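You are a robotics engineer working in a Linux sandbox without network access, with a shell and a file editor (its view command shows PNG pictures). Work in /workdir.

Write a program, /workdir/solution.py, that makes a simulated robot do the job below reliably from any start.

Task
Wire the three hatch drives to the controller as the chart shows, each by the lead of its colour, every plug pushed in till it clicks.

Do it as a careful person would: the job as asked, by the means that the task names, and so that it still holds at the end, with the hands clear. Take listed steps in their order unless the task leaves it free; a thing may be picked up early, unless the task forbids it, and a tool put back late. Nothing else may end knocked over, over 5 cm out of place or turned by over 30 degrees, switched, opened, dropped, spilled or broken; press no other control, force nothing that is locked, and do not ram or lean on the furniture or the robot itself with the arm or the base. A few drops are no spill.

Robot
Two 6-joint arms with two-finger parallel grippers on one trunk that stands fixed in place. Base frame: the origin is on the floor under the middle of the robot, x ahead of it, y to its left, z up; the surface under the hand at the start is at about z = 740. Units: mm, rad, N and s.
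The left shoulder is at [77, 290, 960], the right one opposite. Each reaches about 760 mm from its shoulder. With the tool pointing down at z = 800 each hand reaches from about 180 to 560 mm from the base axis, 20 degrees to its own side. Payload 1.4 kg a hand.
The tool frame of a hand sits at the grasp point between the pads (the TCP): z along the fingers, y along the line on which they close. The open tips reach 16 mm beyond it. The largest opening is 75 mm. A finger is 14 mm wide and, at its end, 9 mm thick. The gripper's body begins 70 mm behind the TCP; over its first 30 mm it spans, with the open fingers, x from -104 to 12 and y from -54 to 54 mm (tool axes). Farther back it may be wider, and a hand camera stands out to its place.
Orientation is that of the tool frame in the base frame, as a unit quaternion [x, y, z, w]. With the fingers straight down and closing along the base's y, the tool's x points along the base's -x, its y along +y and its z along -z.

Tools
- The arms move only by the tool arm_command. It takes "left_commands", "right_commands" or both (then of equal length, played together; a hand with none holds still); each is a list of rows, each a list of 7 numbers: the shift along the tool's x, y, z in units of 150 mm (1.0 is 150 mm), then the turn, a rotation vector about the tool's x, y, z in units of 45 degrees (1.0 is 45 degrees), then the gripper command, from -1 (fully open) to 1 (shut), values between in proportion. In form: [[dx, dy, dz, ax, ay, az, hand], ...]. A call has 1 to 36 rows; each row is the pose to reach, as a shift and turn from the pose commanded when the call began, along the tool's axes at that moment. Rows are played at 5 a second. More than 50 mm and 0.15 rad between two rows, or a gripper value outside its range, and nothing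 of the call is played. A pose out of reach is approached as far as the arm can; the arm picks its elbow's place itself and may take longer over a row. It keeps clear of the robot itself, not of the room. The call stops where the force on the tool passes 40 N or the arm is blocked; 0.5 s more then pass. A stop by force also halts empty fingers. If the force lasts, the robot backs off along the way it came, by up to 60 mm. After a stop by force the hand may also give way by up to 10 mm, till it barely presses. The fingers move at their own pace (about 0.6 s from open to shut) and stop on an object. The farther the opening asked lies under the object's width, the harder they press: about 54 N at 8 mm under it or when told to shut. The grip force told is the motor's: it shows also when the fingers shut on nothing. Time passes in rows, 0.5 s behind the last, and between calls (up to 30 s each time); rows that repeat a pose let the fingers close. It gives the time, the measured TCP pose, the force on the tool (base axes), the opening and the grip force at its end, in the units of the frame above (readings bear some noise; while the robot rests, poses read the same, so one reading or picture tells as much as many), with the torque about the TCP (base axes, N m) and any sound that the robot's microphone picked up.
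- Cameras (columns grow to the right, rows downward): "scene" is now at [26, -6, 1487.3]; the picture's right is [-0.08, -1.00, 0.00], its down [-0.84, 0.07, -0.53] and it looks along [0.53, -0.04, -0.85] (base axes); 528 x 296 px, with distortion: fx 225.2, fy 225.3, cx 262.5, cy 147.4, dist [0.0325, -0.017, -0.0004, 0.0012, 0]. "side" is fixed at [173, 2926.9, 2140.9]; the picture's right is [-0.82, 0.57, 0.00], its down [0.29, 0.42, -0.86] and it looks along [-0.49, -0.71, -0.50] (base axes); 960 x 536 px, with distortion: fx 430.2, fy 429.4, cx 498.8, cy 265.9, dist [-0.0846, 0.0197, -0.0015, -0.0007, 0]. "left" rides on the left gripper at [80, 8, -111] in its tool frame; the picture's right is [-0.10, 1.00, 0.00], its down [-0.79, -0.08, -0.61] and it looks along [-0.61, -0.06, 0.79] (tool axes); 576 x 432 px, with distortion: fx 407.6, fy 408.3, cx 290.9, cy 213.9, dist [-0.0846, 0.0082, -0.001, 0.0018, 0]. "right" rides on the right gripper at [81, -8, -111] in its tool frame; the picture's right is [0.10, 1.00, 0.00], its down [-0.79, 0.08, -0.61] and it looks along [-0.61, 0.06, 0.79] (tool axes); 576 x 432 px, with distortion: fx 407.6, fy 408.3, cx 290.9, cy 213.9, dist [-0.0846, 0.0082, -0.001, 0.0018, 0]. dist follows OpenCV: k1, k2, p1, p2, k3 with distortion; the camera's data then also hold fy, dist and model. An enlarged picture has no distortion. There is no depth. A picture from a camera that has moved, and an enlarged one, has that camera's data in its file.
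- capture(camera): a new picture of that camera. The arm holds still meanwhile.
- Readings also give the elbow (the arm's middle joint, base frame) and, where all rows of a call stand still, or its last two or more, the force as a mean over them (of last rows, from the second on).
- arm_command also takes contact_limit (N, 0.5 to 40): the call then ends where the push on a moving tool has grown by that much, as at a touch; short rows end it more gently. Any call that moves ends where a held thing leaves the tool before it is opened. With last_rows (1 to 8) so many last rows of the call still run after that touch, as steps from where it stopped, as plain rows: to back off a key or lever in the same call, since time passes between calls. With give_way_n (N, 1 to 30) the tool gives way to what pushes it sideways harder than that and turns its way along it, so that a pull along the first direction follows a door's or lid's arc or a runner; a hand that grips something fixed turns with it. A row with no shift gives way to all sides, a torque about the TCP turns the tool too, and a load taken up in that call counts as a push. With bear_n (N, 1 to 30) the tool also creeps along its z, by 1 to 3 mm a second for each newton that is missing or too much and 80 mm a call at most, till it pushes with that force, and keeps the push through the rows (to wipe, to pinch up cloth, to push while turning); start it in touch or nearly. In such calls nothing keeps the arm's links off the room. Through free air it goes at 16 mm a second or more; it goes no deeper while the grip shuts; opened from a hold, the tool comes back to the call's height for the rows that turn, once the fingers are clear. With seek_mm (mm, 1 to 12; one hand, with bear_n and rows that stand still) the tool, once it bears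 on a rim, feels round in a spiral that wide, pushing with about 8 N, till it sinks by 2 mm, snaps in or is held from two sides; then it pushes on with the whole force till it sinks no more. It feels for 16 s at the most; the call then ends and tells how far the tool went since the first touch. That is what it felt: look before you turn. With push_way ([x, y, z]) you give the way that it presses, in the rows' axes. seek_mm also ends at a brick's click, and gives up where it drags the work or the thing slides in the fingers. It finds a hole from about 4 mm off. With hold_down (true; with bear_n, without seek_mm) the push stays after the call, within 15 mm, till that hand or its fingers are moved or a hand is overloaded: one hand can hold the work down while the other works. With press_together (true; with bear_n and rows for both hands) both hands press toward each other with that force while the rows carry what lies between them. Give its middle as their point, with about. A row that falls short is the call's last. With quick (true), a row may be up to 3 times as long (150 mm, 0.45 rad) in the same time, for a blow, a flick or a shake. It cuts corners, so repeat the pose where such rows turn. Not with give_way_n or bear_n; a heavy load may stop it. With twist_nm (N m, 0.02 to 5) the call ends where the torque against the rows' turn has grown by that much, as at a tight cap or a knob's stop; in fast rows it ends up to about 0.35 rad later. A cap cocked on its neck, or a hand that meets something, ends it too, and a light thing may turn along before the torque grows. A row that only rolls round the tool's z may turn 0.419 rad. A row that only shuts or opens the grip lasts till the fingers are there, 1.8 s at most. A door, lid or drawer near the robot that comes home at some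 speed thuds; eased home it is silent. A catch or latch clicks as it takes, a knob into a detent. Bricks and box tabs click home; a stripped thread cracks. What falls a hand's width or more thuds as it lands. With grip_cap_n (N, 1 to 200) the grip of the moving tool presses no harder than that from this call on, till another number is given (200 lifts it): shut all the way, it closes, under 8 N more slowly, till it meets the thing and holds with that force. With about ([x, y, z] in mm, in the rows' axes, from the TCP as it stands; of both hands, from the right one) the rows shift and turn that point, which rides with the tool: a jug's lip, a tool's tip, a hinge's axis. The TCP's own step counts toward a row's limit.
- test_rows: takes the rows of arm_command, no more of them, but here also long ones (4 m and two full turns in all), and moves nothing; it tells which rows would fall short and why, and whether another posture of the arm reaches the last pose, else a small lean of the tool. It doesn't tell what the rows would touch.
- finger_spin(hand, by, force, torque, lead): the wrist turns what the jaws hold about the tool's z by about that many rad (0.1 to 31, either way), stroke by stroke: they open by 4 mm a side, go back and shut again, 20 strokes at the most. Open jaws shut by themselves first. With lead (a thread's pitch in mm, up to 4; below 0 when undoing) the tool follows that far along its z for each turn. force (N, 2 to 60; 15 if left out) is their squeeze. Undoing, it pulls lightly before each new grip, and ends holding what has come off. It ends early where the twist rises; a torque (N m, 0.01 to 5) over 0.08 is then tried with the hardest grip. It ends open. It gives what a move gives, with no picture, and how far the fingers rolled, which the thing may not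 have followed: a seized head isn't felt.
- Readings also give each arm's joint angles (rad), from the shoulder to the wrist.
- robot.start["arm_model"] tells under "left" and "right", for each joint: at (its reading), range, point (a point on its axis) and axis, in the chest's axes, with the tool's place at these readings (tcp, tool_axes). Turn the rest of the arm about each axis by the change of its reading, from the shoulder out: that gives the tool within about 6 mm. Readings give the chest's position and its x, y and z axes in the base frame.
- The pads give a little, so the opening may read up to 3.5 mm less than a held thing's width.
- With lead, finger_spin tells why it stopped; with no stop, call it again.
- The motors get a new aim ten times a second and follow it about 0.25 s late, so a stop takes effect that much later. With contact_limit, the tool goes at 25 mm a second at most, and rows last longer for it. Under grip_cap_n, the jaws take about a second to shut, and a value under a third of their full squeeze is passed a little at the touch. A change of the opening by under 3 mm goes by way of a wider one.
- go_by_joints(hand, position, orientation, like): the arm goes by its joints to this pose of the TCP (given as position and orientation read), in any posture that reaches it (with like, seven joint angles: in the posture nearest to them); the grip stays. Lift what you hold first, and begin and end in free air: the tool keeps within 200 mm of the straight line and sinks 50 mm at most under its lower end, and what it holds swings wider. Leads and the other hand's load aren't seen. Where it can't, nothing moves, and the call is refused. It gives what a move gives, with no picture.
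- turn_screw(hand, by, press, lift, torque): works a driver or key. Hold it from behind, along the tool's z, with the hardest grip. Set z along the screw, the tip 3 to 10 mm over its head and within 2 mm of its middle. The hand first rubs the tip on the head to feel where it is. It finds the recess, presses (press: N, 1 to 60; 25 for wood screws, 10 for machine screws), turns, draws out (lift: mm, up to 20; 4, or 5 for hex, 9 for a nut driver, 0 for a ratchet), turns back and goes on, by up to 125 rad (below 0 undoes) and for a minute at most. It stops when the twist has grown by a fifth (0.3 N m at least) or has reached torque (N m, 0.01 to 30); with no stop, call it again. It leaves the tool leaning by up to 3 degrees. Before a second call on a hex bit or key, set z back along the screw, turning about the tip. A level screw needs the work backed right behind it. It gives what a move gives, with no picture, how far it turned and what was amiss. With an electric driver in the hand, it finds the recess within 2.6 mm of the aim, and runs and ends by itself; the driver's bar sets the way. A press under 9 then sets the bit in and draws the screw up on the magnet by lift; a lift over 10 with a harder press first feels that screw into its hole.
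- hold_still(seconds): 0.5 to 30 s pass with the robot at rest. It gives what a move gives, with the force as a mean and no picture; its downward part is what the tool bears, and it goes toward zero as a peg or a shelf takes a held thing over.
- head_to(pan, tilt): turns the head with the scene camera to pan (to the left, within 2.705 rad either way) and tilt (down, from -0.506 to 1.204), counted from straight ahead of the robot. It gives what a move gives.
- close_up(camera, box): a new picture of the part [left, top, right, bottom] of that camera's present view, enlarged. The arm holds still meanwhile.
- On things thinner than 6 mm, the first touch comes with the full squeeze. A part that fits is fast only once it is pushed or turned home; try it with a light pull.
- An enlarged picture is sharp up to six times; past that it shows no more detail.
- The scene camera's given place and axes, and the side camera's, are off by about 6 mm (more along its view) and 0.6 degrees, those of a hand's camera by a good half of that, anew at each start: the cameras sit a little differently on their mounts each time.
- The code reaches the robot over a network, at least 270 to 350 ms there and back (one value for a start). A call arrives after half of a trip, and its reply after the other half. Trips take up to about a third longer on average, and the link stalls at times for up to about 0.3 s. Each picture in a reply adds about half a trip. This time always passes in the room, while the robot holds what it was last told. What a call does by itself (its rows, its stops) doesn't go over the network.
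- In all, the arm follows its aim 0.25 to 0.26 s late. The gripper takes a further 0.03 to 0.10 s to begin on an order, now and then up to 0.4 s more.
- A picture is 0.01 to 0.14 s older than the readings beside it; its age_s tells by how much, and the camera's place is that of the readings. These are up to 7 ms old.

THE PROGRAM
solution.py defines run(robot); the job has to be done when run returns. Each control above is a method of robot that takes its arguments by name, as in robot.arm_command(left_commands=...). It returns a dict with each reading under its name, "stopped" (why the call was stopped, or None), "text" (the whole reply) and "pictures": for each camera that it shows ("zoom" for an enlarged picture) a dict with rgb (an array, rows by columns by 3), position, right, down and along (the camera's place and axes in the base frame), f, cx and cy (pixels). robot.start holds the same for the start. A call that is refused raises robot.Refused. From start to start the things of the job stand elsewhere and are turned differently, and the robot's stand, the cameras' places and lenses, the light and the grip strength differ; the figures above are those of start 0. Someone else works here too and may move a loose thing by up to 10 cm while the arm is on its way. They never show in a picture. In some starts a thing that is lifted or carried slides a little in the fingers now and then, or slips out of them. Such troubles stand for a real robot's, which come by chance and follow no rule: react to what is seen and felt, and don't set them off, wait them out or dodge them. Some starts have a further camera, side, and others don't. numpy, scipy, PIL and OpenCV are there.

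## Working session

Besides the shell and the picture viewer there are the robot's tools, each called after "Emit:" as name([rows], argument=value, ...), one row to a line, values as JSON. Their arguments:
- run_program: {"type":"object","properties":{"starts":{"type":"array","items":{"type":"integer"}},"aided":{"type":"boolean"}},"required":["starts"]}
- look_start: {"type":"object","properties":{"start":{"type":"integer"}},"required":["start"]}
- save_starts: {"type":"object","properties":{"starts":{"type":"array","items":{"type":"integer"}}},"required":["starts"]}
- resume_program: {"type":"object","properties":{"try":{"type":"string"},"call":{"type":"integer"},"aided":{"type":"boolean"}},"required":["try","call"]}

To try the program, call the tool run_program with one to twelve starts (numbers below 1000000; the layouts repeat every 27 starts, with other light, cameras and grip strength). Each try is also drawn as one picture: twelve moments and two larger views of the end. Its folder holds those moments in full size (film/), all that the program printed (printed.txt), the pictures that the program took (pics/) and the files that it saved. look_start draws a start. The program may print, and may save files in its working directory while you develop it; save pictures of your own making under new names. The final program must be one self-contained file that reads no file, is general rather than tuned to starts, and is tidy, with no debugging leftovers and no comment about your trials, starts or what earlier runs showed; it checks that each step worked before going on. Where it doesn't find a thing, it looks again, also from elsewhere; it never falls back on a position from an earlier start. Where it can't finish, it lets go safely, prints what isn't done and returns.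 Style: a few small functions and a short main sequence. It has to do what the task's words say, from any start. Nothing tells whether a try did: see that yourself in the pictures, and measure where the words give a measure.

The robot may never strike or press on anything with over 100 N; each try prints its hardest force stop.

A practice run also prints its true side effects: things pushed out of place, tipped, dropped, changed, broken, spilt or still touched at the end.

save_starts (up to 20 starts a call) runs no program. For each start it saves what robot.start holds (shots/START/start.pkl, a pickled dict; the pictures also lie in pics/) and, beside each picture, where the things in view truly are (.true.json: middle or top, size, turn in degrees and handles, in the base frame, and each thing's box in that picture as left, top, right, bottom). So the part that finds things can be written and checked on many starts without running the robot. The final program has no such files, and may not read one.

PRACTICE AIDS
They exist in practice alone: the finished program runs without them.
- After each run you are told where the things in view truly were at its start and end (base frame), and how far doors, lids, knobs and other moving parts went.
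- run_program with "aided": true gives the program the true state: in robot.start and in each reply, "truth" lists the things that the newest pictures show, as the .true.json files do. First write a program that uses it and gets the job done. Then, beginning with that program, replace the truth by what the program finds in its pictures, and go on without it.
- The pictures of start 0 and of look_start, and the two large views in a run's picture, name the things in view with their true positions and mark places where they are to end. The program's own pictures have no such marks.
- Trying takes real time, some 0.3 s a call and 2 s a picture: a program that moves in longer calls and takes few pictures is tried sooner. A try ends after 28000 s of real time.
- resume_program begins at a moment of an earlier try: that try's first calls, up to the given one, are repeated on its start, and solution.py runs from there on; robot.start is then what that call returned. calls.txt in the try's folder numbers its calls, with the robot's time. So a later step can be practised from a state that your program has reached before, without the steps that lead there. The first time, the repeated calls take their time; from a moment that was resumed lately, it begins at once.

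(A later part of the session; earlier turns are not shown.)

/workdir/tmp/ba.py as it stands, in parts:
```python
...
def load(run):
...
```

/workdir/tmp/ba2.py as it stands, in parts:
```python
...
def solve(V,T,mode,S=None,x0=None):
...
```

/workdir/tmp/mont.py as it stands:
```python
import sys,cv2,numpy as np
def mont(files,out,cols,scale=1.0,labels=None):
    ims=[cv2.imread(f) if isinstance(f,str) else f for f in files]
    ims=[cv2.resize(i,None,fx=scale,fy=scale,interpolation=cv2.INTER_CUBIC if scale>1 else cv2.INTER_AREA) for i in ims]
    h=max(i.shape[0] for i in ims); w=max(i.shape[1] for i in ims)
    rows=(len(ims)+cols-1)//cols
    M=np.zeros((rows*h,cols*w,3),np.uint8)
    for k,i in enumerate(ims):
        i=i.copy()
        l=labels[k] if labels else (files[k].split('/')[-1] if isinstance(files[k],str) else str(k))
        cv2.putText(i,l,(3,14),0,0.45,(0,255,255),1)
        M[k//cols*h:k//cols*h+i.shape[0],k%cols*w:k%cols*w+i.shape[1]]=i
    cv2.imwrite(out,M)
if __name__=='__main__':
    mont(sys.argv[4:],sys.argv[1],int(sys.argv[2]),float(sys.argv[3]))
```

```bash
cd /workdir; cat > dev/core.py <<'E'
import cv2
import numpy as np
from scipy import ndimage
from scipy.spatial.transform import Rotation

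TABLE = 740.0
PLUG_LEVEL = TABLE + 7.5
SOCKET_LEVEL = TABLE + 41.0
RING_RADIUS = 9.0
COLOURS = ("red", "yellow", "blue")
JOINTS = [0, 1, 3, 4, 5, 6]
UP = np.array([0.0, 0.0, 1.0])
BODY = np.array([15.0, 7.5, 7.5]); EDGE = 1.5

def turn(vector):
    vector = np.asarray(vector, float)
    angle = np.linalg.norm(vector, axis=-1)[..., None, None] + 1e-12
    cross = np.cross(np.eye(3), vector[..., None, :]) / angle
    return np.eye(3) + np.sin(angle) * cross + (1 - np.cos(angle)) * cross @ cross

def turn_vector(matrix):
    return Rotation.from_matrix(matrix).as_rotvec()

def frame(yaw, pitch=0.0, roll=0.0):
    yaw, pitch, roll = np.radians([yaw, pitch, roll])
    return turn([0, 0, yaw]) @ turn([roll, 0, 0]) @ turn([0, -pitch, 0])

def hand_axes(yaw, pitch=0.0, roll=0.0):
    return frame(yaw, pitch, roll) * [-1, 1, -1]

def minimise(misfit, x, rounds):
    """Robust Gauss-Newton; misfit gives (measurement errors, prior errors) in standard deviations."""
    for left in range(rounds, 0, -1):
        errors, priors = misfit(x)
        both = np.r_[errors, priors]
        slopes = np.array([(np.concatenate(misfit(x + step)) - both) * 1e3 for step in 1e-3 * np.eye(len(x))]).T
        weights = np.r_[1 / np.hypot(1, errors / (2 * left)), np.ones(len(priors))]
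        x = x - np.linalg.lstsq(slopes * weights[:, None], both * weights, rcond=None)[0]
    return x

class Picture:
    def __init__(self, data, posture):
        self.rgb, self.f, self.centre = data["rgb"], data["f"], np.array([data["cx"], data["cy"]])
        if "dist" in data:
            lens = lambda fy: np.array([[self.f, 0, data["cx"]], [0, fy, data["cy"]], [0, 0, 1]])
            self.rgb = cv2.undistort(self.rgb, lens(data["fy"]), np.array(data["dist"], float), None, lens(self.f))
        self.told = np.array(data["position"]), np.array([data["right"], data["down"], data["along"]]).T
        self.position, self.axes = self.told
        self.posture = posture

    def project(self, points):
        local = (np.asarray(points) - self.position) @ self.axes
        return self.centre + self.f * local[..., :2] / local[..., 2:], local[..., 2]

    def on_level(self, pixels, level):
        flat = (np.asarray(pixels) - self.centre) / self.f
        rays = np.concatenate([flat, np.ones_like(flat[..., :1])], -1) @ self.axes.T
        depth = (level - self.position[2]) / rays[..., 2]
        return self.position + rays * depth[..., None], depth

    def strength(self, colour):
        r, g, b = cv2.GaussianBlur(self.rgb.astype(np.float32), (0, 0), 0.7).transpose(2, 0, 1) + 4
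        top = np.maximum(np.maximum(r, g), np.maximum(b, 45))
        if colour == "red":
            return (r - np.maximum(g, b)) / top * (g - b < 0.25 * r)
        if colour == "yellow":
            return (np.minimum(r, 1.15 * g) - b) / top * (g - b > 0.25 * r) * (r > 0.9 * g)
        return 1.3 * (b - np.maximum(1.1 * r, g)) / top * (r < 0.6 * b)

def find_rings(picture):
    grey = cv2.resize(picture.rgb.astype(np.float32).mean(2), None, fx=3, fy=3, interpolation=cv2.INTER_CUBIC)
    grey = cv2.GaussianBlur(grey, (0, 0), 1.2)
    groups = []
    for level in np.geomspace(25, 200, 22):
        outlines, links = cv2.findContours((grey > level).astype(np.uint8), cv2.RETR_CCOMP, cv2.CHAIN_APPROX_NONE)
        for hole, link in zip(outlines, links[0] if outlines else []):
            outer = outlines[link[3]]
            if link[3] < 0 or len(outer) < 48 or not 0.04 < cv2.contourArea(hole) / cv2.contourArea(outer) < 0.32:
                continue
            centre, size, angle = cv2.fitEllipse(outer)
            to_circle = 2 * turn([0, 0, np.radians(angle)])[:2, :2] / np.maximum(size, 1e-3)
            rim, inner = (outer[:, 0] - centre) @ to_circle, (hole[:, 0] - centre) @ to_circle
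            radii = [np.linalg.norm(points - points.mean(0), axis=1) for points in (rim, inner)]
            if radii[0].std() < 0.035 and radii[1].std() < 0.16 * radii[1].mean() and np.linalg.norm(inner.mean(0)) < 0.13:
                ring = np.r_[np.array(centre) - 1, max(size) / 2] / 3
                same = [group for group in groups if np.linalg.norm(group[0][:2] - ring[:2]) < ring[2] / 2]
                same[0].append(ring) if same else groups.append([ring])
    return [np.median(group, 0) for group in groups]

def sample(image, pixels):
    return ndimage.map_coordinates(image, [pixels[..., 1], pixels[..., 0]], order=1, cval=np.nan)

def fit_outline(picture, image, outline, start, spread, reach, step):
    """Fit a model to the edges where image falls by step. outline(x) gives (points(x), outward normals, margins)."""
    x = np.array(start, float)
    for span in np.geomspace(reach, 0.5, 6):
        points, normals, margin = outline(x)
        pixels, depth = picture.project(points(x))
        scale = picture.f / depth.mean()
        width = max(1.0, 0.15 * scale)
        offsets = np.arange(-(span * scale + 2 * width), span * scale + 2 * width, width / 4)
        rim = pixels + normals * (margin * picture.f / depth)[:, None]
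        profile = sample(image, rim[:, None] + normals[:, None] * offsets[:, None])
        fall = np.nan_to_num(-ndimage.gaussian_filter1d(profile, 4, axis=1, order=1, mode="nearest") * 10)
        best = (fall * np.exp(-0.5 * (offsets / offsets[-1]) ** 2)).argmax(1)
        seen = fall[np.arange(len(best)), best] > step
        edges = rim + normals * offsets[best, None]

        def misfit(x):
            pixels, depth = picture.project(points(x))
            gaps = ((edges - pixels) * normals).sum(1) - margin * picture.f / depth
            return gaps[seen] / max(0.5, 0.2 * span * scale), (x - start) / spread
        x = minimise(misfit, x, 2)
    return x, (np.abs(misfit(x)[0]) < 2.5).sum() / len(seen), (edges, seen)

CORNERS = np.array([[x, y, z] for x in (-1, 1) for y in (-1, 1) for z in (-1, 1)])

def body_outline(picture, pose, body=None, edge=None):
    def outline(x):
        E = EDGE if edge is None else edge
        corners = lambda x: pose(x)[0] + (CORNERS * ((BODY if body is None else body(x)) - E)) @ pose(x)[1].T
        pixels = picture.project(corners(x))[0]
        first = cv2.convexHull(pixels.astype(np.float32), returnPoints=False)[:, 0]
        second = np.roll(first, -1)
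        normals = (pixels[second] - pixels[first])[:, ::-1] * [1, -1]
        normals /= np.linalg.norm(normals, axis=1)[:, None]
        share = np.linspace(0.06, 0.94, 12)[:, None, None]
        points = lambda x: ((1 - share) * corners(x)[first] + share * corners(x)[second]).reshape(-1, 3)
        return points, np.tile(normals, (12, 1)), E
    return outline

def rough_plugs(picture, colour):
    """Middle and heading of each thick piece of that colour, as if it lay on the table."""
    grid = np.stack(np.meshgrid(np.arange(120., 700), np.arange(-650., 650), [PLUG_LEVEL], indexing="ij"), -1)[:, :, 0]
    pixels, depth = picture.project(grid)
    mask = (sample(picture.strength(colour), pixels) > 0.3) & (depth > 0)
    room = ndimage.distance_transform_edt(mask)
    labels, count = ndimage.label(room > 6.2)
    for label in range(1, count + 1):
        core = grid[labels == label]
        if not 8 < len(core) < 500:
            continue
        middle = np.average(core, 0, room[labels == label] - 6)
        near = grid[mask] - middle
        distance = np.linalg.norm(near, axis=1)
        tail = near[(distance > 20) & (distance < 29)]
        if len(tail):
            ways = np.radians(np.arange(0, 360, 4))
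            along, across = tail[:, :2] @ [np.cos(ways), np.sin(ways)], tail[:, :2] @ [-np.sin(ways), np.cos(ways)]
            score = ((along < 0) * np.exp(-(across / 4) ** 2)).sum(0)
            yield middle, np.degrees(ways[score.argmax()])

def find_plugs(picture, colour):
    found = []
    for middle, heading in rough_plugs(picture, colour):
        pose = lambda x: (x[:3], frame(x[3]))
        x, share, dbg = fit_outline(picture, picture.strength(colour), body_outline(picture, pose), [*middle, heading], [5, 5, 0.3, 15], 3, 0.08)
        found.append((x, share, dbg))
    return found

class Arm:
    SPREAD = np.r_[1.5, 2.5, 2.5, 3, 2, 2.5, 0.1, 0.2, 0.6, 0.5, [1.0] * 6, 2, 2, 4, 0.3, 0.3, 0.3]
    USUAL = np.r_[[0] * 6, 0.02, 0.08, 0.4, 0.2, [0] * 12]

    def __init__(self, robot, side, state):
        self.robot, self.side, self.state = robot, side, state
        model, chest = robot.start["arm_model"][side], np.array(robot.start["chest position"])
        self.at, self.limits, self.pivots, self.spindles = (np.array(model[key])[JOINTS] for key in ("at", "range", "point", "axis"))
        self.pivots += chest
        self.home = model["tcp"] + chest, np.array(model["tool_axes"]).T
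        self.sign = 1 if side == "left" else -1
        self.errors = self.USUAL.copy()
        self.grip = -1.0
        self.marks, self.sightings = [], []

    def read(self, name):
        return np.array(self.state[f"{self.side}_{name}"])

    def posture(self, angles):
        axes, shift, pivots, spindles = np.eye(3), np.zeros(3), [], []
        for pivot, spindle, step in zip(self.pivots, self.spindles, turn(self.spindles * (angles - self.at)[:, None])):
            pivots.append(axes @ pivot + shift)
            spindles.append(axes @ spindle)
            axes, shift = axes @ step, axes @ (pivot - step @ pivot) + shift
        pivots, spindles, tcp = np.array(pivots), np.array(spindles), axes @ self.home[0] + shift
        weights = np.array([(pivots[1] + pivots[2]) / 2, (pivots[2] + pivots[3]) / 2, pivots[4], pivots[5], 0.6 * pivots[5] + 0.4 * tcp])
        levers = np.cross(weights - pivots[:, None], -UP) @ spindles[..., None]
        loads = np.triu(levers[..., 0], -1) @ [0.012, 0.01, 0.004, 0.004, 0.007]
        return dict(angles=angles, pivots=pivots, spindles=spindles, tcp=tcp, axes=axes @ self.home[1], loads=loads)

    def angles_for(self, position, axes):
        angles = np.array([0, 0.8, 1.0, 1.2, 1.57, 0])
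        for _ in range(30):
            now = self.posture(angles)
            gap = np.r_[position - now["tcp"], 200 * turn_vector(axes @ now["axes"].T)]
            if np.abs(gap).max() < 0.2:
                return angles
            slopes = np.c_[np.cross(now["spindles"], now["tcp"] - now["pivots"]), 200 * now["spindles"]]
            step = np.linalg.solve(slopes @ slopes.T + 25 * np.eye(6), slopes @ gap)
            angles = angles + step * min(1, 0.5 / np.abs(step).max())
        return None

    def bend(self, posture, errors):
        """Turn and shift that take a pose as read to the true one."""
        sag = np.r_[0, errors[6:10], 0] * (posture["loads"] - [0, 7, 4.5, 0, 0, 0])
        slips = np.radians(errors[:6] + sag + errors[10:16] * (posture["angles"] - [0, 0.4, 1.3, 1, 1.57, 0]))
        axes, shift = np.eye(3), np.zeros(posture["tcp"].shape)[..., None]
        for step, pivot in zip(np.moveaxis(turn(posture["spindles"] * slips[..., None]), -3, 0), np.moveaxis(posture["pivots"], -2, 0)[..., None]):
            axes, shift = axes @ step, axes @ (pivot - step @ pivot) + shift
        return axes, shift[..., 0]

    def camera_pose(self, posture, position, axes, errors):
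        bend, shift = self.bend(posture, errors)
        return (bend @ (position + axes @ errors[16:19])[..., None])[..., 0] + shift, bend @ axes @ turn(np.radians(errors[19:22]))

    def told_pose(self):
        return self.read("position"), Rotation.from_quat(self.read("orientation")).as_matrix()

    def now(self):
        return self.posture(self.read("joint angles")[JOINTS])

    def pose(self):
        bend, shift = self.bend(self.now(), self.errors)
        position, axes = self.told_pose()
        return bend @ position + shift, bend @ axes

    def place(self, picture):
        picture.position, picture.axes = self.camera_pose(picture.posture, *picture.told, self.errors)
        return picture

    def look(self):
        self.last = self.place(Picture(self.robot.capture(camera=self.side)["pictures"][self.side], self.now()))
        return self.last

    def zoom(self, point, width):
        lens = self.robot.start["pictures"][self.side]
        told, axes = self.told_pose()
        mount = Picture(lens, None).told
        p0, a0 = np.array(self.robot.start[self.side + "_position"]), Rotation.from_quat(self.robot.start[self.side + "_orientation"]).as_matrix()
        position, axes = self.camera_pose(self.now(), told + axes @ a0.T @ (mount[0] - p0), axes @ a0.T @ mount[1], self.errors)
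        local = (point - position) @ axes
        flat = local[:2] / local[2]
        pixel = [lens["cx"], lens["cy"]] + lens["f"] * flat * (1 + lens["dist"][0] * flat @ flat)
        size = np.array(lens["rgb"].shape[1::-1])
        half = size / 2 * np.clip(width * lens["f"] / local[2] / size[0], 1 / 6, 1)
        pixel = np.clip(pixel, half, size - half)
        reply = self.robot.close_up(camera=self.side, box=[int(v) for v in np.r_[pixel - half, pixel + half]])
        return self.place(Picture(reply["pictures"]["zoom"], self.now()))

    def note(self, picture):
        seen = [("ring", ring[:2], SOCKET_LEVEL, ring[2]) for ring in find_rings(picture)]
        seen += [(colour, picture.project(x[:3])[0], PLUG_LEVEL, None) for colour in COLOURS for x, share, _ in find_plugs(picture, colour) if share > 0.6]
        for kind, pixel, level, radius in seen:
            point, depth = picture.on_level(pixel, level)
            if depth < 0 or radius and not 0.8 < radius * depth / picture.f / RING_RADIUS < 1.35:
                continue
            same = [k for k, mark in enumerate(self.marks) if mark[0] == kind and np.linalg.norm((mark[1] - point) * [0.6, 1, 1]) < 30]
            if not same:
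                self.marks.append([kind, point])
            self.sightings.append((picture, same[0] if same else len(self.marks) - 1, pixel))
        if self.sightings:
            self.calibrate()
        self.place(picture)

    def calibrate(self):
        pictures, which, pixels = zip(*self.sightings)
        postures = {key: np.array([p.posture[key] for p in pictures]) for key in pictures[0].posture}
        told = [np.array([p.told[k] for p in pictures]) for k in (0, 1)]
        flat = np.array([(pixel - p.centre) / p.f for p, pixel in zip(pictures, pixels)])
        marks = np.array([mark[1] for mark in self.marks])
        usual = self.posture(np.array([0, 0.8, 1.0, 1.1, 1.57, 0]))

        def misfit(x):
            errors, points = x[:22], np.c_[x[22:].reshape(-1, 2), marks[:, 2]]
            position, axes = self.camera_pose(postures, *told, errors)
            local = ((points[list(which)] - position)[:, None] @ axes)[:, 0]
            bend, shift = self.bend(usual, errors)
            return (local[:, :2] / local[:, 2:] - flat).ravel() / 0.003, np.r_[(errors - self.USUAL) / self.SPREAD, (bend @ usual["tcp"] + shift - usual["tcp"]) / 3]
        x = minimise(misfit, np.r_[self.errors, marks[:, :2].ravel()], 4)
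        self.errors = x[:22]; self.rms = np.median(np.abs(misfit(x)[0]))
        for mark, place in zip(self.marks, x[22:].reshape(-1, 2)):
            mark[1][:2] = place

    def as_told(self, position, axes):
        posture = self.now()
        for _ in range(2):
            bend, shift = self.bend(posture, self.errors)
            told = bend.T @ (position - shift), bend.T @ axes
            angles = self.angles_for(*told)
            if angles is not None:
                posture = self.posture(angles)
        return told

    def send(self, shift, spin, pace=30, rest=0, **options):
        count = int(np.clip(np.ceil(max(np.linalg.norm(shift) / pace, np.linalg.norm(spin) / 0.12)), 1, 36 - rest))
        shares = np.minimum(np.arange(1, count + rest + 1) / count, 1)
        rows = [[*(share * shift / 150), *(share * spin / (np.pi / 4)), self.grip] for share in shares]
        reply = self.robot.arm_command(**{self.side + "_commands": np.array(rows).tolist()}, **options)
        self.state.update(reply)
        return reply

    def move(self, position, axes, within=None, **options):
        position, axes = self.as_told(position, axes)
        for k in range(6 if within else 1):
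            here, facing = self.told_pose()
            if k and np.linalg.norm(position - here) < within:
                break
            reply = self.send((position - here) @ facing, turn_vector(facing.T @ axes), **options)
            if DEBUG: print('   mv', k, np.round(self.told_pose()[0] - position, 1), np.round(np.degrees(turn_vector(self.told_pose()[1] @ axes.T)), 1), self.read('force'), reply['stopped'])
            if reply["stopped"]:
                break
        return reply

    def open_to(self, width):
        self.grip = 1 - 2 * width / 75
        return self.send(np.zeros(3), np.zeros(3))
DEBUG = False
E
cat > tmp/t2.py <<'E'
import sys,pickle,glob,time; sys.path[:0]=['dev','tmp']
from core import *
np.set_printoptions(precision=1,suppress=True,linewidth=190)
LAY=pickle.load(open('tmp/layouts.pkl','rb')); D=pickle.load(open('tmp/ba.pkl','rb'))
class R: pass
for i in map(int,sys.argv[1:]):
    d=glob.glob(f'runs/00[678]_start{i}')[0]; log=pickle.load(open(d+'/log.pkl','rb')); T=D[d[5:]][1]
    rob=R(); rob.start=log[0][2]; st=dict(rob.start); arms={h:Arm(rob,h,st) for h in('left','right')}; t0=time.time()
    for n,k,r in log:
        if 'left_position' in r: st.update(r)
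        if n=='capture':
            a=arms[k['camera']]; a.note(a.place(Picture(r['pictures'][a.side],a.now())))
    for h,a in arms.items():
        o=[]
        for j,(kind,p) in enumerate(a.marks):
            n=sum(s[1]==j for s in a.sightings); ref=LAY[i] if kind=='ring' else np.array([v for k,v in T.items() if k[0]==kind])
            e=(p-ref)[np.linalg.norm(p-ref,axis=1).argmin()]; o.append(f'{kind[:2]}{n}({e[0]:.0f},{e[1]:.0f})')
        print(i,h[0],f'{a.rms:.2f}',' '.join(o), f'{time.time()-t0:.0f}s')
E
python3 tmp/t2.py 0 1 2 4 11 19 20 22 24
```

```text
0 l 0.28 ri6(-3,-5) ri3(-0,-14) re2(-8,-3) ye3(-8,-1) ri5(-4,-4) bl2(-6,-2) ri3(-2,-7) ri1(2,-17) 17s
0 r 0.15 ri3(4,1) ri6(4,2) ri5(4,1) re3(3,0) ye5(3,0) bl4(4,1) ri4(4,0) 17s
1 l 0.10 ri5(1,-2) ri3(3,3) ye3(0,1) bl2(1,-0) ri2(2,-0) re4(1,1) 24s
1 r 0.10 ri3(2,-3) ri6(3,-1) ri6(3,0) re4(1,0) ye4(2,1) bl4(1,0) ri3(3,-0) ri4(2,1) re1(1,-4) re1(55,-9) ye1(-0,-0) 24s
2 l 0.19 ri5(-3,-2) ri6(-3,-1) re4(-7,0) ye2(-9,0) bl3(-6,1) ri3(-3,-3) 26s
2 r 0.22 ri3(-4,12) ri7(-8,5) ri6(-7,5) ri5(-6,6) re3(-12,3) ye5(-11,4) bl3(-11,4) ri1(154,-29) bl1(-9,16) 26s
4 l 0.26 ri6(-3,-4) ri4(-1,-4) re2(-5,-4) ye4(-4,-4) bl4(-6,-3) ri4(-6,-6) ye1(65,-4) 24s
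4 r 0.15 ri3(-5,7) ri5(-4,2) ri6(-3,2) ri4(-4,2) bl3(-6,1) ri1(155,24) ye2(-7,-3) ri1(166,15) re1(-9,-4) 24s
11 l 0.34 ri6(-8,-6) ri3(1,-10) re5(-13,-3) ye2(-9,-10) bl2(-9,-4) ri3(-4,-8) 22s
11 r 0.17 ri4(-3,2) ri6(-4,-0) ri5(-3,-0) ri6(-3,-0) re2(-5,-1) bl4(-6,-1) ri3(158,9) ye2(-7,-2) ri1(164,0) 22s
19 l 0.13 ri6(-4,-4) ri4(-6,-5) re4(-7,-4) bl3(-8,-4) ri3(-2,-5) ye1(-9,-4) ri1(2,-11) 19s
19 r 0.17 ri5(-2,4) ri6(-2,4) re3(-4,0) ye2(-6,3) ri3(-2,4) 19s
20 l 0.37 ri4(0,-7) bl6(-6,-3) ri3(3,-17) re2(-7,-8) ye3(-6,-8) ri3(1,-12) 17s
20 r 0.22 ri3(-3,-7) ri6(-4,-3) ri5(-4,-1) re4(-4,1) ye3(-3,0) ri3(-3,-4) ri4(-4,-0) bl4(-4,-0) 17s
22 l 0.17 ri6(0,-4) ye2(-3,-3) bl5(-2,-0) ri2(2,-6) ri4(1,-5) re3(-3,-3) 15s
22 r 0.30 ri2(0,11) ri6(-6,1) ri5(-7,-0) re3(-12,-3) ye2(-15,-1) ri1(3,14) ri4(-2,9) bl4(-11,-1) ri4(-7,-2) 15s
24 l 0.15 ri6(4,3) ri4(2,9) ri5(5,-1) re4(5,3) ye3(6,3) bl2(6,3) 19s
24 r 0.21 ri2(-3,2) ri7(-3,0) ri4(-3,-0) ri5(-3,-0) bl3(-5,-1) ri1(153,21) ri1(163,13) ri1(187,-13) re1(-7,-2) 19s
```

```bash
cd /workdir; cat > dev/proxy.py <<'E'
import pickle, numpy as np
np.set_printoptions(precision=1,suppress=True,linewidth=190)
class Proxy:
    def __init__(s,robot): s._r=robot; s.start=robot.start; s.Refused=robot.Refused; s.log=[('start',{},robot.start)]; s.truth={}
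    def __getattr__(s,n):
        def f(**k):
            r=getattr(s._r,n)(**k); s.log.append((n,k,r)); return r
        return f
    def plugs(s,c): return [t['centre'] for t in s.log[-1][2].get('truth',[]) if t['name']==c+' plug']
    def save(s): pickle.dump(s.log,open('log.pkl','wb'))
E
cat > solution.py <<'E'
import sys; sys.path.insert(0,'/workdir/dev')
import core
from core import *
from proxy import Proxy
def run(robot):
    robot=Proxy(robot)
    try: go(robot)
    finally: robot.save()
def go(robot):
    st=dict(robot.start); a=Arm(robot,'left',st); b=Arm(robot,'right',st)
    b.move(np.array([280,-330,980.]),hand_axes(0,0))
    for p,yaw,pitch in[((290,250,990),0,0),((290,250,990),0,25),((300,330,950),35,5),((380,150,920),-10,25),((380,330,900),0,35),((330,250,900),80,20)]:
        a.move(np.array(p,float),hand_axes(yaw,pitch)); a.note(a.look())
    print(a.marks)
    core.DEBUG=True
    m=[p for k,p in a.marks if k=='blue'][0]; sock=sorted([p for k,p in a.marks if k=='ring'],key=lambda p:-p[1])[2]
    head=95; a.grip=1-2*32/75; G=np.array([0,0,12.5])
    for h in(70,25):
        R=hand_axes(head,25); a.move(m-R@G+UP*h,R,within=2)
        z=a.zoom(m,70); (x,share,_),=find_plugs(z,'blue'); print('plug',x,share,robot.plugs('blue'))
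        pose=lambda x:(x[:3],frame(x[3],x[4],x[5]))
        x,share,_=fit_outline(z,z.strength('blue'),body_outline(z,pose),[*x,0,0],[9,9,9,15,3,3],2,.08); print('free',x,share)
        m=x[:3]; head=x[3]
    a.look()
    R=hand_axes(head,25); a.move(m-R@G,R,within=1,pace=8); a.zoom(m,70); print('down',a.pose()[0],robot.plugs('blue'))
    r=a.open_to(0); print('shut',a.read('grip_width'),a.read('gripper_force')); a.zoom(m,70); print(robot.plugs('blue'))
    p,R=a.pose(); a.move(p+UP*70,R,pace=15); p,R=a.pose(); a.zoom(p+R@G,70); print('up',p+R@G,robot.plugs('blue'))
    R=hand_axes(0,25)
    a.move(sock-R@G+[-70,0,45],R,pace=15); a.look()
    for d in(70,50,36):
        a.move(sock-R@G+[-d,0,0],R,within=1.5,pace=10); a.look(); p,Q=a.pose(); a.zoom(sock+[-d/2,0,0],85); print('at',p+Q@G,robot.plugs('blue'))
E
```

```text
(no output)
```

Emit:
run_program(starts=[0], aided=true)

```text
start 0: the program ran to its end; ended at 62 s after 45 calls; force stops 0; side effects: hatch lead blue a is still touched; picture: runs/009_start0/film.png
truly, at the start (base frame, mm): red lead middle [342.0, -54.0, 743.0]; red plug middle [362.0, 249.0, 747.0], turned 169.0 degrees; red plug middle [316.0, -357.0, 747.0], turned -157.0 degrees; yellow lead middle [458.0, 101.0, 744.0]; yellow plug middle [377.0, 387.0, 747.0], turned 36.0 degrees; yellow plug middle [517.0, -192.0, 748.0], turned -86.0 degrees; blue lead middle [473.0, 86.0, 744.0]; blue plug middle [435.0, 380.0, 747.0], turned -47.0 degrees; blue plug middle [469.0, -198.0, 747.0], turned -85.0 degrees
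truly, at the end (base frame, mm): red lead middle [333.0, -54.0, 743.0]; red plug middle [360.0, 250.0, 747.0], turned 134.0 degrees; red plug middle [316.0, -357.0, 747.0], turned 84.0 degrees; yellow lead middle [430.0, 64.0, 745.0]; yellow plug middle [382.0, 348.0, 747.0], turned -31.0 degrees; yellow plug middle [530.0, -212.0, 748.0], turned -95.0 degrees; blue lead middle [441.0, -13.0, 748.0]; blue plug middle [511.0, 86.0, 781.0], turned 10.0 degrees; blue plug middle [470.0, -207.0, 747.0], turned -37.0 degrees
[['ring', array([547.6, 233.3, 781. ])], ['ring', array([ 551.7, -111.9,  781. ])], ['red', array([355.8, 249.1, 747.5])], ['yellow', array([370.7, 388.7, 747.5])], ['ring', array([547.4, 381.1, 781. ])], ['blue', array([429.4, 381. , 747.5])], ['ring', array([548.4,  84.6, 781. ])], ['ring', array([ 553.7, -181. ,  781. ])]]
   mv 0 [-2.2 -5.9 -1. ] [-0.9  0.2 -0. ] [-1.2 -0.3 -0.2] None
   mv 1 [-0.2 -0.4 -0.6] [-0.4  0.3 -0.1] [-2.  -0.4  0.8] None
plug [430.5 386.1 744.9  92.4] 0.8055555555555556 [[435.0, 380.0, 747.0], [469.0, -198.0, 747.0]]
free [430.4 388.7 741.9  92.5   2.9   0.3] 0.8611111111111112
   mv 0 [7.2 1.6 6.5] [ 0.5 -1.2  0.6] [-1.8  0.   1.7] None
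   mv 1 [ 0.2  1.8 -0.6] [ 0.4  0.1 -0.4] [ 1.1 -0.7  1.6] None
plug [430.6 385.5 744.7  91.1] 0.7222222222222222 [[435.0, 380.0, 747.0], [469.0, -198.0, 747.0]]
free [430.7 389.3 741.6  92.3   3.   -0.2] 0.8611111111111112
   mv 0 [-0.8  1.3  3.9] [ 0.3  0.2 -0. ] [-1.6 -0.5  4.7] None
   mv 1 [-0.7  0.5  3.6] [ 0.2  0.2 -0.1] [-2.6 -0.3  4.8] None
   mv 2 [-0.6  0.8  3.4] [ 0.2  0.2 -0.1] [-1.2 -0.9  8. ] None
   mv 3 [-0.7  0.2  2.8] [ 0.2  0.2 -0.1] [-4.4 -0.6 10.5] None
   mv 4 [-0.6  0.4  2.4] [0.2 0.1 0. ] [-3.  -1.3 13.1] None
   mv 5 [-0.7  0.5  2.4] [0.2 0.1 0. ] [-2.2 -0.3 13.3] None
down [430.2 384.5 755.4] [[435.0, 380.0, 747.0], [469.0, -198.0, 747.0]]
shut 13.8 54.0
[[434.0, 380.0, 748.0], [469.0, -198.0, 747.0]]
   mv 0 [ -4.1  -2.7 -29.4] [-0.9  0.9  0.2] [-2.1 -0.6 -2.3] None
up [426.  386.8 784.5] [[430.0, 377.0, 784.0], [469.0, -198.0, 747.0]]
   mv 0 [ 5.7  5.6 13.2] [-0.8 -1.6  1.1] [-0.7  0.7  0.8] None
   mv 0 [ 2.2 -2.4  3.4] [-0.2 -0.4 -0.2] [ 0.  -0.1  0.5] None
   mv 1 [-0.7 -1.3 -1.3] [ 0.2  0.  -0.2] [0.5 0.6 1.3] None
   mv 2 [-0.5 -0.5 -1.3] [ 0.1  0.1 -0.1] [-0.9  0.8  0.6] None
at [477.8  84.1 779.6] [[476.0, 88.0, 778.0], [469.0, -206.0, 747.0]]
   mv 0 [-4.3 -0.1 -2. ] [ 0.2  0.3 -0.1] [-2.8  2.   0.3] None
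   mv 1 [-0.3  0.5 -1. ] [ 0.1  0.2 -0. ] [-3.3  1.3  0.6] None
at [498.1  85.2 780. ] [[495.0, 87.0, 779.0], [469.0, -207.0, 747.0]]
   mv 0 [ 0.6 -0.1  0.6] [ 0.1 -0.2 -0. ] [-5.8  4.2 -0.2] None
at [513.   84.6 781.7] [[511.0, 86.0, 781.0], [470.0, -207.0, 747.0]]
```

```bash
cd /workdir; d=$(ls -d runs/* | tail -1); cat $d/printed.txt | cut -c1-200 | head -40;  python3 tmp/mont.py tmp/m.png 4 .8 $(ls $d/pics/*.png | tail -13 | grep -v xx | tail -12)
```

```text
[['ring', array([547.6, 233.3, 781. ])], ['ring', array([ 551.7, -111.9,  781. ])], ['red', array([355.8, 249.1, 747.5])], ['yellow', array([370.7, 388.7, 747.5])], ['ring', array([547.4, 381.1, 781. 
   mv 0 [-2.2 -5.9 -1. ] [-0.9  0.2 -0. ] [-1.2 -0.3 -0.2] None
   mv 1 [-0.2 -0.4 -0.6] [-0.4  0.3 -0.1] [-2.  -0.4  0.8] None
plug [430.5 386.1 744.9  92.4] 0.8055555555555556 [[435.0, 380.0, 747.0], [469.0, -198.0, 747.0]]
free [430.4 388.7 741.9  92.5   2.9   0.3] 0.8611111111111112
   mv 0 [7.2 1.6 6.5] [ 0.5 -1.2  0.6] [-1.8  0.   1.7] None
   mv 1 [ 0.2  1.8 -0.6] [ 0.4  0.1 -0.4] [ 1.1 -0.7  1.6] None
plug [430.6 385.5 744.7  91.1] 0.7222222222222222 [[435.0, 380.0, 747.0], [469.0, -198.0, 747.0]]
free [430.7 389.3 741.6  92.3   3.   -0.2] 0.8611111111111112
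   mv 0 [-0.8  1.3  3.9] [ 0.3  0.2 -0. ] [-1.6 -0.5  4.7] None
   mv 1 [-0.7  0.5  3.6] [ 0.2  0.2 -0.1] [-2.6 -0.3  4.8] None
   mv 2 [-0.6  0.8  3.4] [ 0.2  0.2 -0.1] [-1.2 -0.9  8. ] None
   mv 3 [-0.7  0.2  2.8] [ 0.2  0.2 -0.1] [-4.4 -0.6 10.5] None
   mv 4 [-0.6  0.4  2.4] [0.2 0.1 0. ] [-3.  -1.3 13.1] None
   mv 5 [-0.7  0.5  2.4] [0.2 0.1 0. ] [-2.2 -0.3 13.3] None
down [430.2 384.5 755.4] [[435.0, 380.0, 747.0], [469.0, -198.0, 747.0]]
shut 13.8 54.0
[[434.0, 380.0, 748.0], [469.0, -198.0, 747.0]]
   mv 0 [ -4.1  -2.7 -29.4] [-0.9  0.9  0.2] [-2.1 -0.6 -2.3] None
up [426.  386.8 784.5] [[430.0, 377.0, 784.0], [469.0, -198.0, 747.0]]
   mv 0 [ 5.7  5.6 13.2] [-0.8 -1.6  1.1] [-0.7  0.7  0.8] None
   mv 0 [ 2.2 -2.4  3.4] [-0.2 -0.4 -0.2] [ 0.  -0.1  0.5] None
   mv 1 [-0.7 -1.3 -1.3] [ 0.2  0.  -0.2] [0.5 0.6 1.3] None
   mv 2 [-0.5 -0.5 -1.3] [ 0.1  0.1 -0.1] [-0.9  0.8  0.6] None
at [477.8  84.1 779.6] [[476.0, 88.0, 778.0], [469.0, -206.0, 747.0]]
   mv 0 [-4.3 -0.1 -2. ] [ 0.2  0.3 -0.1] [-2.8  2.   0.3] None
   mv 1 [-0.3  0.5 -1. ] [ 0.1  0.2 -0. ] [-3.3  1.3  0.6] None
at [498.1  85.2 780. ] [[495.0, 87.0, 779.0], [469.0, -207.0, 747.0]]
   mv 0 [ 0.6 -0.1  0.6] [ 0.1 -0.2 -0. ] [-5.8  4.2 -0.2] None
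at [513.   84.6 781.7] [[511.0, 86.0, 781.0], [470.0, -207.0, 747.0]]
```

View /workdir/tmp/m.png

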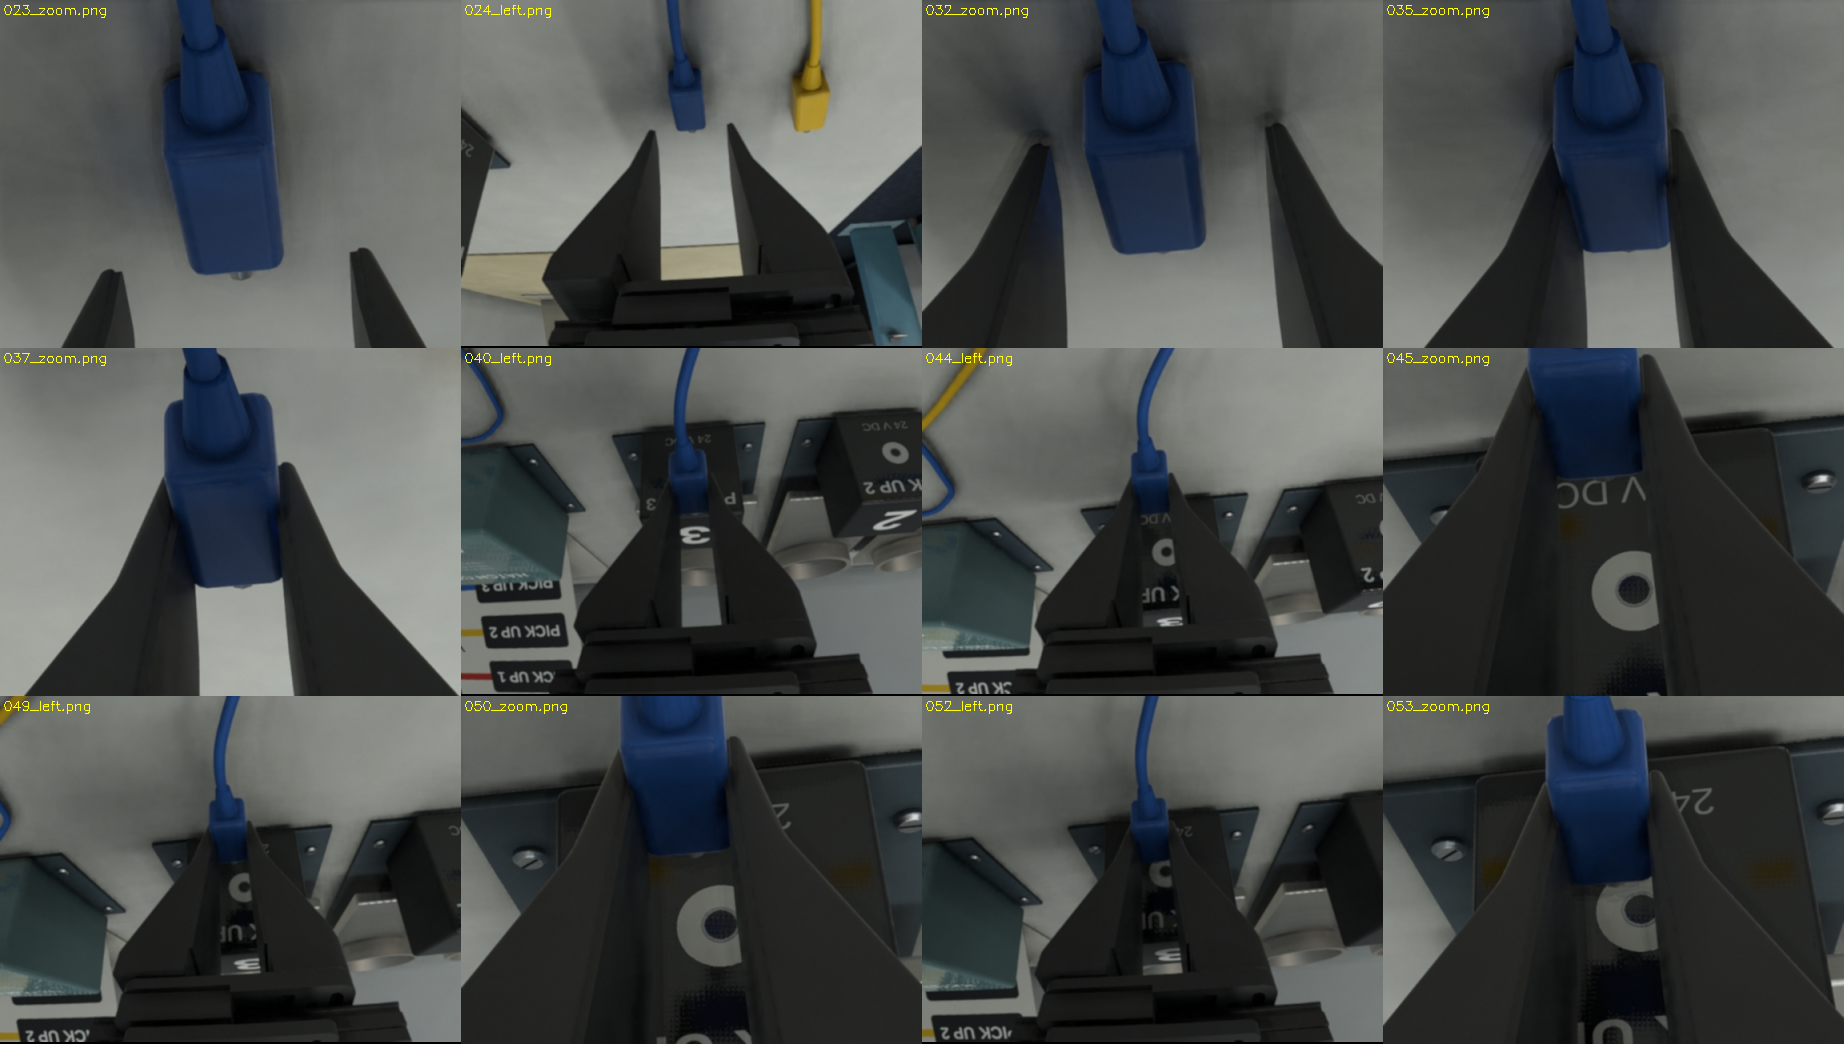

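```bash
cd /workdir; python3 -c "
import cv2,numpy as np
a=cv2.imread('runs/004_start0/pics/004_zoom.png')[130:330,90:470]; b=cv2.imread('runs/004_start0/pics/002_zoom.png')[250:450,110:490]
c=cv2.imread('runs/009_start0/pics/032_zoom.png')[20:340,170:400]; d=cv2.imread('runs/009_start0/pics/050_zoom.png')[100:420,200:430]
f=lambda x,s:cv2.resize((255*(x/255)**.7).astype(np.uint8),None,fx=s,fy=s,interpolation=cv2.INTER_CUBIC)
M=np.zeros((800,1910,3),np.uint8)
for im,(y,x) in((f(a,2),(0,0)),(f(b,2),(400,0)),(f(c,2.5),(0,760)),(f(d,2.5),(0,1335))): M[y:y+im.shape[0],x:x+im.shape[1]]=im
cv2.imwrite('tmp/m.png',M)"; cat runs/004_start0/pics/004_zoom.json runs/004_start0/pics/002_zoom.json
```

```text
{"position": [224.2, 146.3, 1100.5], "right": [0.0981, 0.9952, 0.002], "down": [0.7809, -0.0782, 0.6198], "along": [0.617, -0.0592, -0.7848], "f": 2254.2, "cx": -383.5, "cy": 928.5, "age_s": 0.03}{"position": [213.3, -167.2, 1138.8], "right": [-0.0979, 0.9951, 0.0071], "down": [0.7879, 0.0731, 0.6114], "along": [0.608, 0.0655, -0.7913], "f": 2327.7, "cx": 580.9, "cy": 368.9, "age_s": 0.033}
```

View /workdir/tmp/m.png

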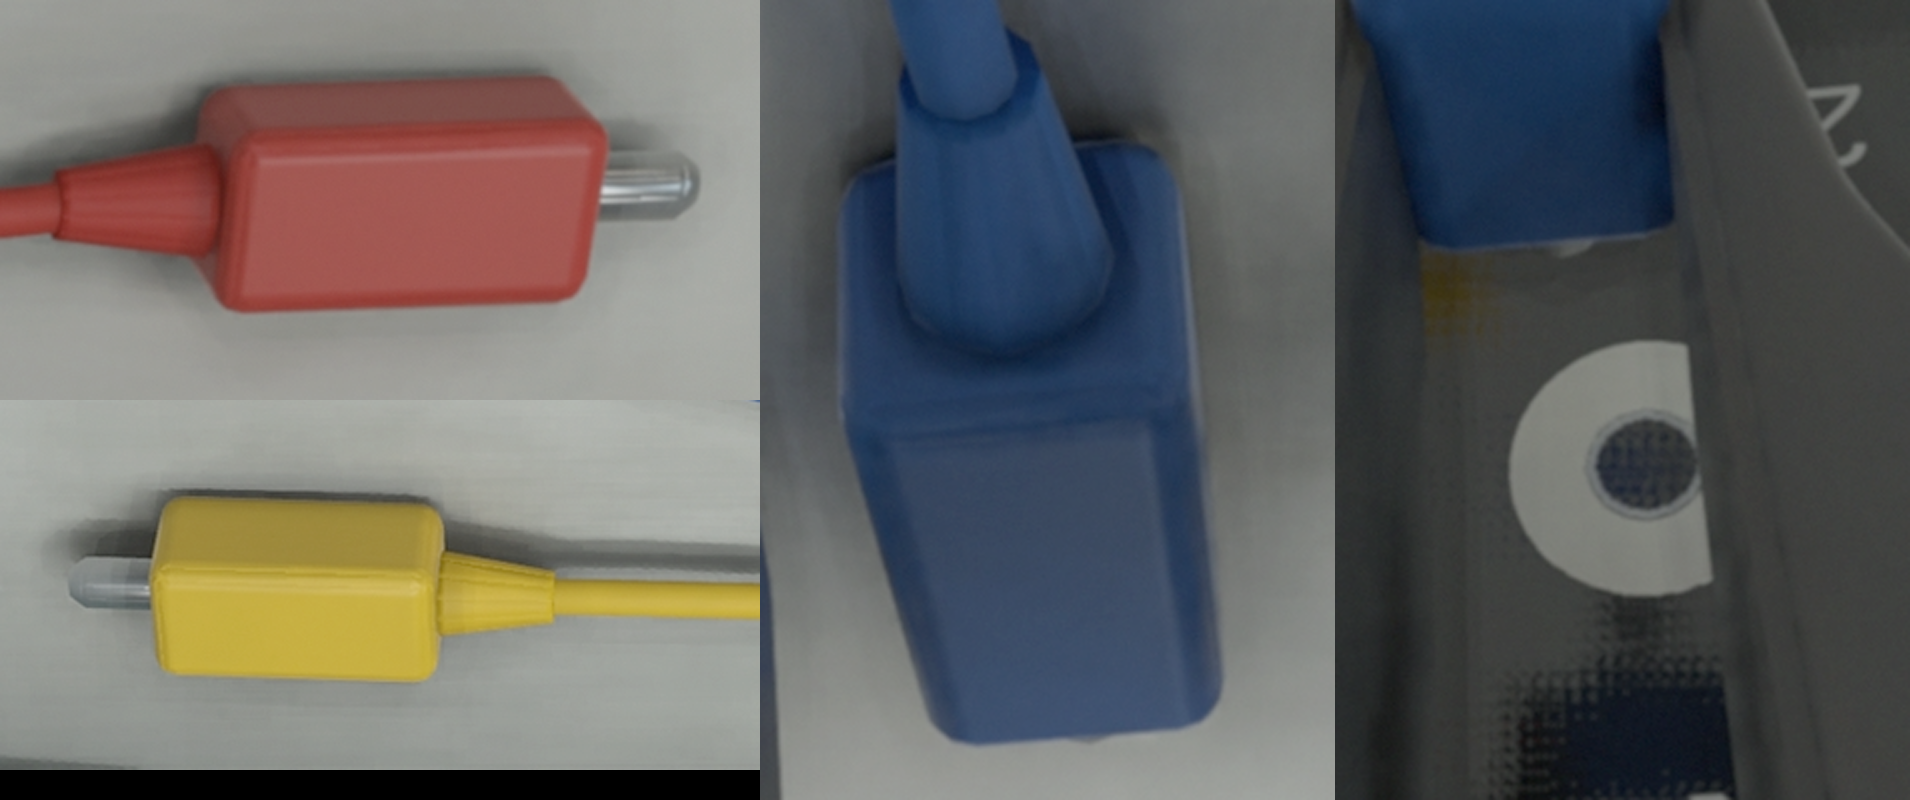

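```bash
cd /workdir; cat > dev/replay.py <<'E'
import pickle,numpy as np
from core import *
np.set_printoptions(precision=1,suppress=True,linewidth=190)
class R: pass
def replay(run,notes=6):
    log=pickle.load(open(f'/workdir/runs/{run}/log.pkl','rb')); rob=R(); rob.start=log[0][2]; st=dict(rob.start); arms={h:Arm(rob,h,st) for h in('left','right')}; out=[]; cnt={'left':0,'right':0}
    for i,(n,k,r) in enumerate(log):
        if 'left_position' in r: st.update(r)
        if n in('capture','close_up') and k['camera'] in arms:
            a=arms[k['camera']]; p=a.place(Picture(r['pictures']['zoom' if n=='close_up' else a.side],a.now())); p.kind=n; p.i=i; p.side=a.side; p.truth=r.get('truth'); p.hand=a.pose()
            if n=='capture' and cnt[a.side]<notes: a.note(p); cnt[a.side]+=1
            out.append(p)
    return arms,out
E
cat > tmp/t3.py <<'E'
import sys; sys.path[:0]=['dev','tmp']
from replay import *; import core
from mont import mont
arms,P=replay('009_start0'); Z=[p for p in P if p.kind=='close_up']; ims=[]
for z in Z[:3]:
    for E in(1.5,2,2.5):
        core.EDGE=E
        (x,share,_),=find_plugs(z,'blue')
        pose=lambda x:(x[:3],frame(x[3],x[4],x[5]))
        x,share,(ed,seen)=fit_outline(z,z.strength('blue'),body_outline(z,pose),[*x,0,0],[9,9,9,15,3,3],2,.08); print(z.i,E,x,share,z.project(x[:3])[1].round(1),z.position)
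        y,share,_=fit_outline(z,z.strength('blue'),body_outline(z,pose,lambda x:x[[6,7,8]]),[*x[:4],0,0,15,7.5,7.5],[9,9,9,15,.1,.1,.01,1,1],2,.08); print('     ',y.round(2).tolist())
        if E==2:
            im=cv2.resize(z.rgb[...,::-1],None,fx=2,fy=2); pts,nn,m=body_outline(z,pose)(x); px,d=z.project(pts(x))
            for e in px+nn*(m*z.f/d)[:,None]: cv2.circle(im,tuple((e*2+.5).astype(int)),2,(0,0,255),-1)
            for e in ed[seen]: cv2.circle(im,tuple((e*2+.5).astype(int)),1,(0,255,0),-1)
            ims.append(im[80:760,350:800])
mont(ims,'tmp/m.png',3,1)
E
python3 tmp/t3.py
```

```text
16 1.5 [430.4 388.7 741.9  92.5   2.9   0.3] 0.8611111111111112 191.4 [431.9 254.  897. ]
      [430.46, 389.14, 741.41, 92.38, -0.0, 0.01, 15.0, 7.51, 7.93]
16 2 [430.5 387.9 742.7  92.6   6.1   0.4] 0.8611111111111112 190.4 [431.9 254.  897. ]
      [430.49, 387.27, 743.42, 92.35, -0.0, 0.01, 15.0, 7.43, 8.08]
16 2.5 [430.5 387.  744.   92.5   4.8   0.6] 0.8333333333333334 188.9 [431.9 254.  897. ]
      [430.51, 385.38, 745.51, 92.41, -0.0, 0.02, 15.0, 7.34, 8.19]
19 1.5 [430.7 389.3 741.6  92.3   3.   -0.2] 0.8611111111111112 159.8 [426.3 262.7 845. ]
      [430.41, 381.36, 748.25, 92.08, -0.01, 0.03, 15.0, 7.0, 6.73]
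19 2 [430.7 387.8 742.8  92.    3.6  -0.5] 0.8055555555555556 157.9 [426.3 262.7 845. ]
      [430.39, 380.02, 749.31, 92.08, -0.01, 0.01, 15.0, 6.95, 6.82]
19 2.5 [430.7 387.3 743.2  92.    5.2  -0.6] 0.7916666666666666 157.3 [426.3 262.7 845. ]
      [430.39, 379.25, 749.55, 92.11, -0.01, 0.01, 15.0, 6.93, 7.32]
27 1.5 [431.4 388.  740.8  91.8   1.4  -0. ] 0.8194444444444444 149.4 [426.4 262.6 823.5]
      [431.05, 379.93, 746.17, 91.77, -0.02, 0.03, 15.0, 6.97, 6.7]
27 2 [431.4 386.7 741.4  91.6   2.9  -0.1] 0.7916666666666666 148.0 [426.4 262.6 823.5]
      [431.07, 379.68, 746.05, 91.75, -0.02, 0.04, 15.0, 6.98, 7.18]
27 2.5 [431.4 386.3 741.8  91.7   3.1  -0. ] 0.8055555555555556 147.4 [426.4 262.6 823.5]
      [431.09, 379.57, 746.32, 91.79, -0.02, 0.03, 15.0, 7.02, 7.17]
```

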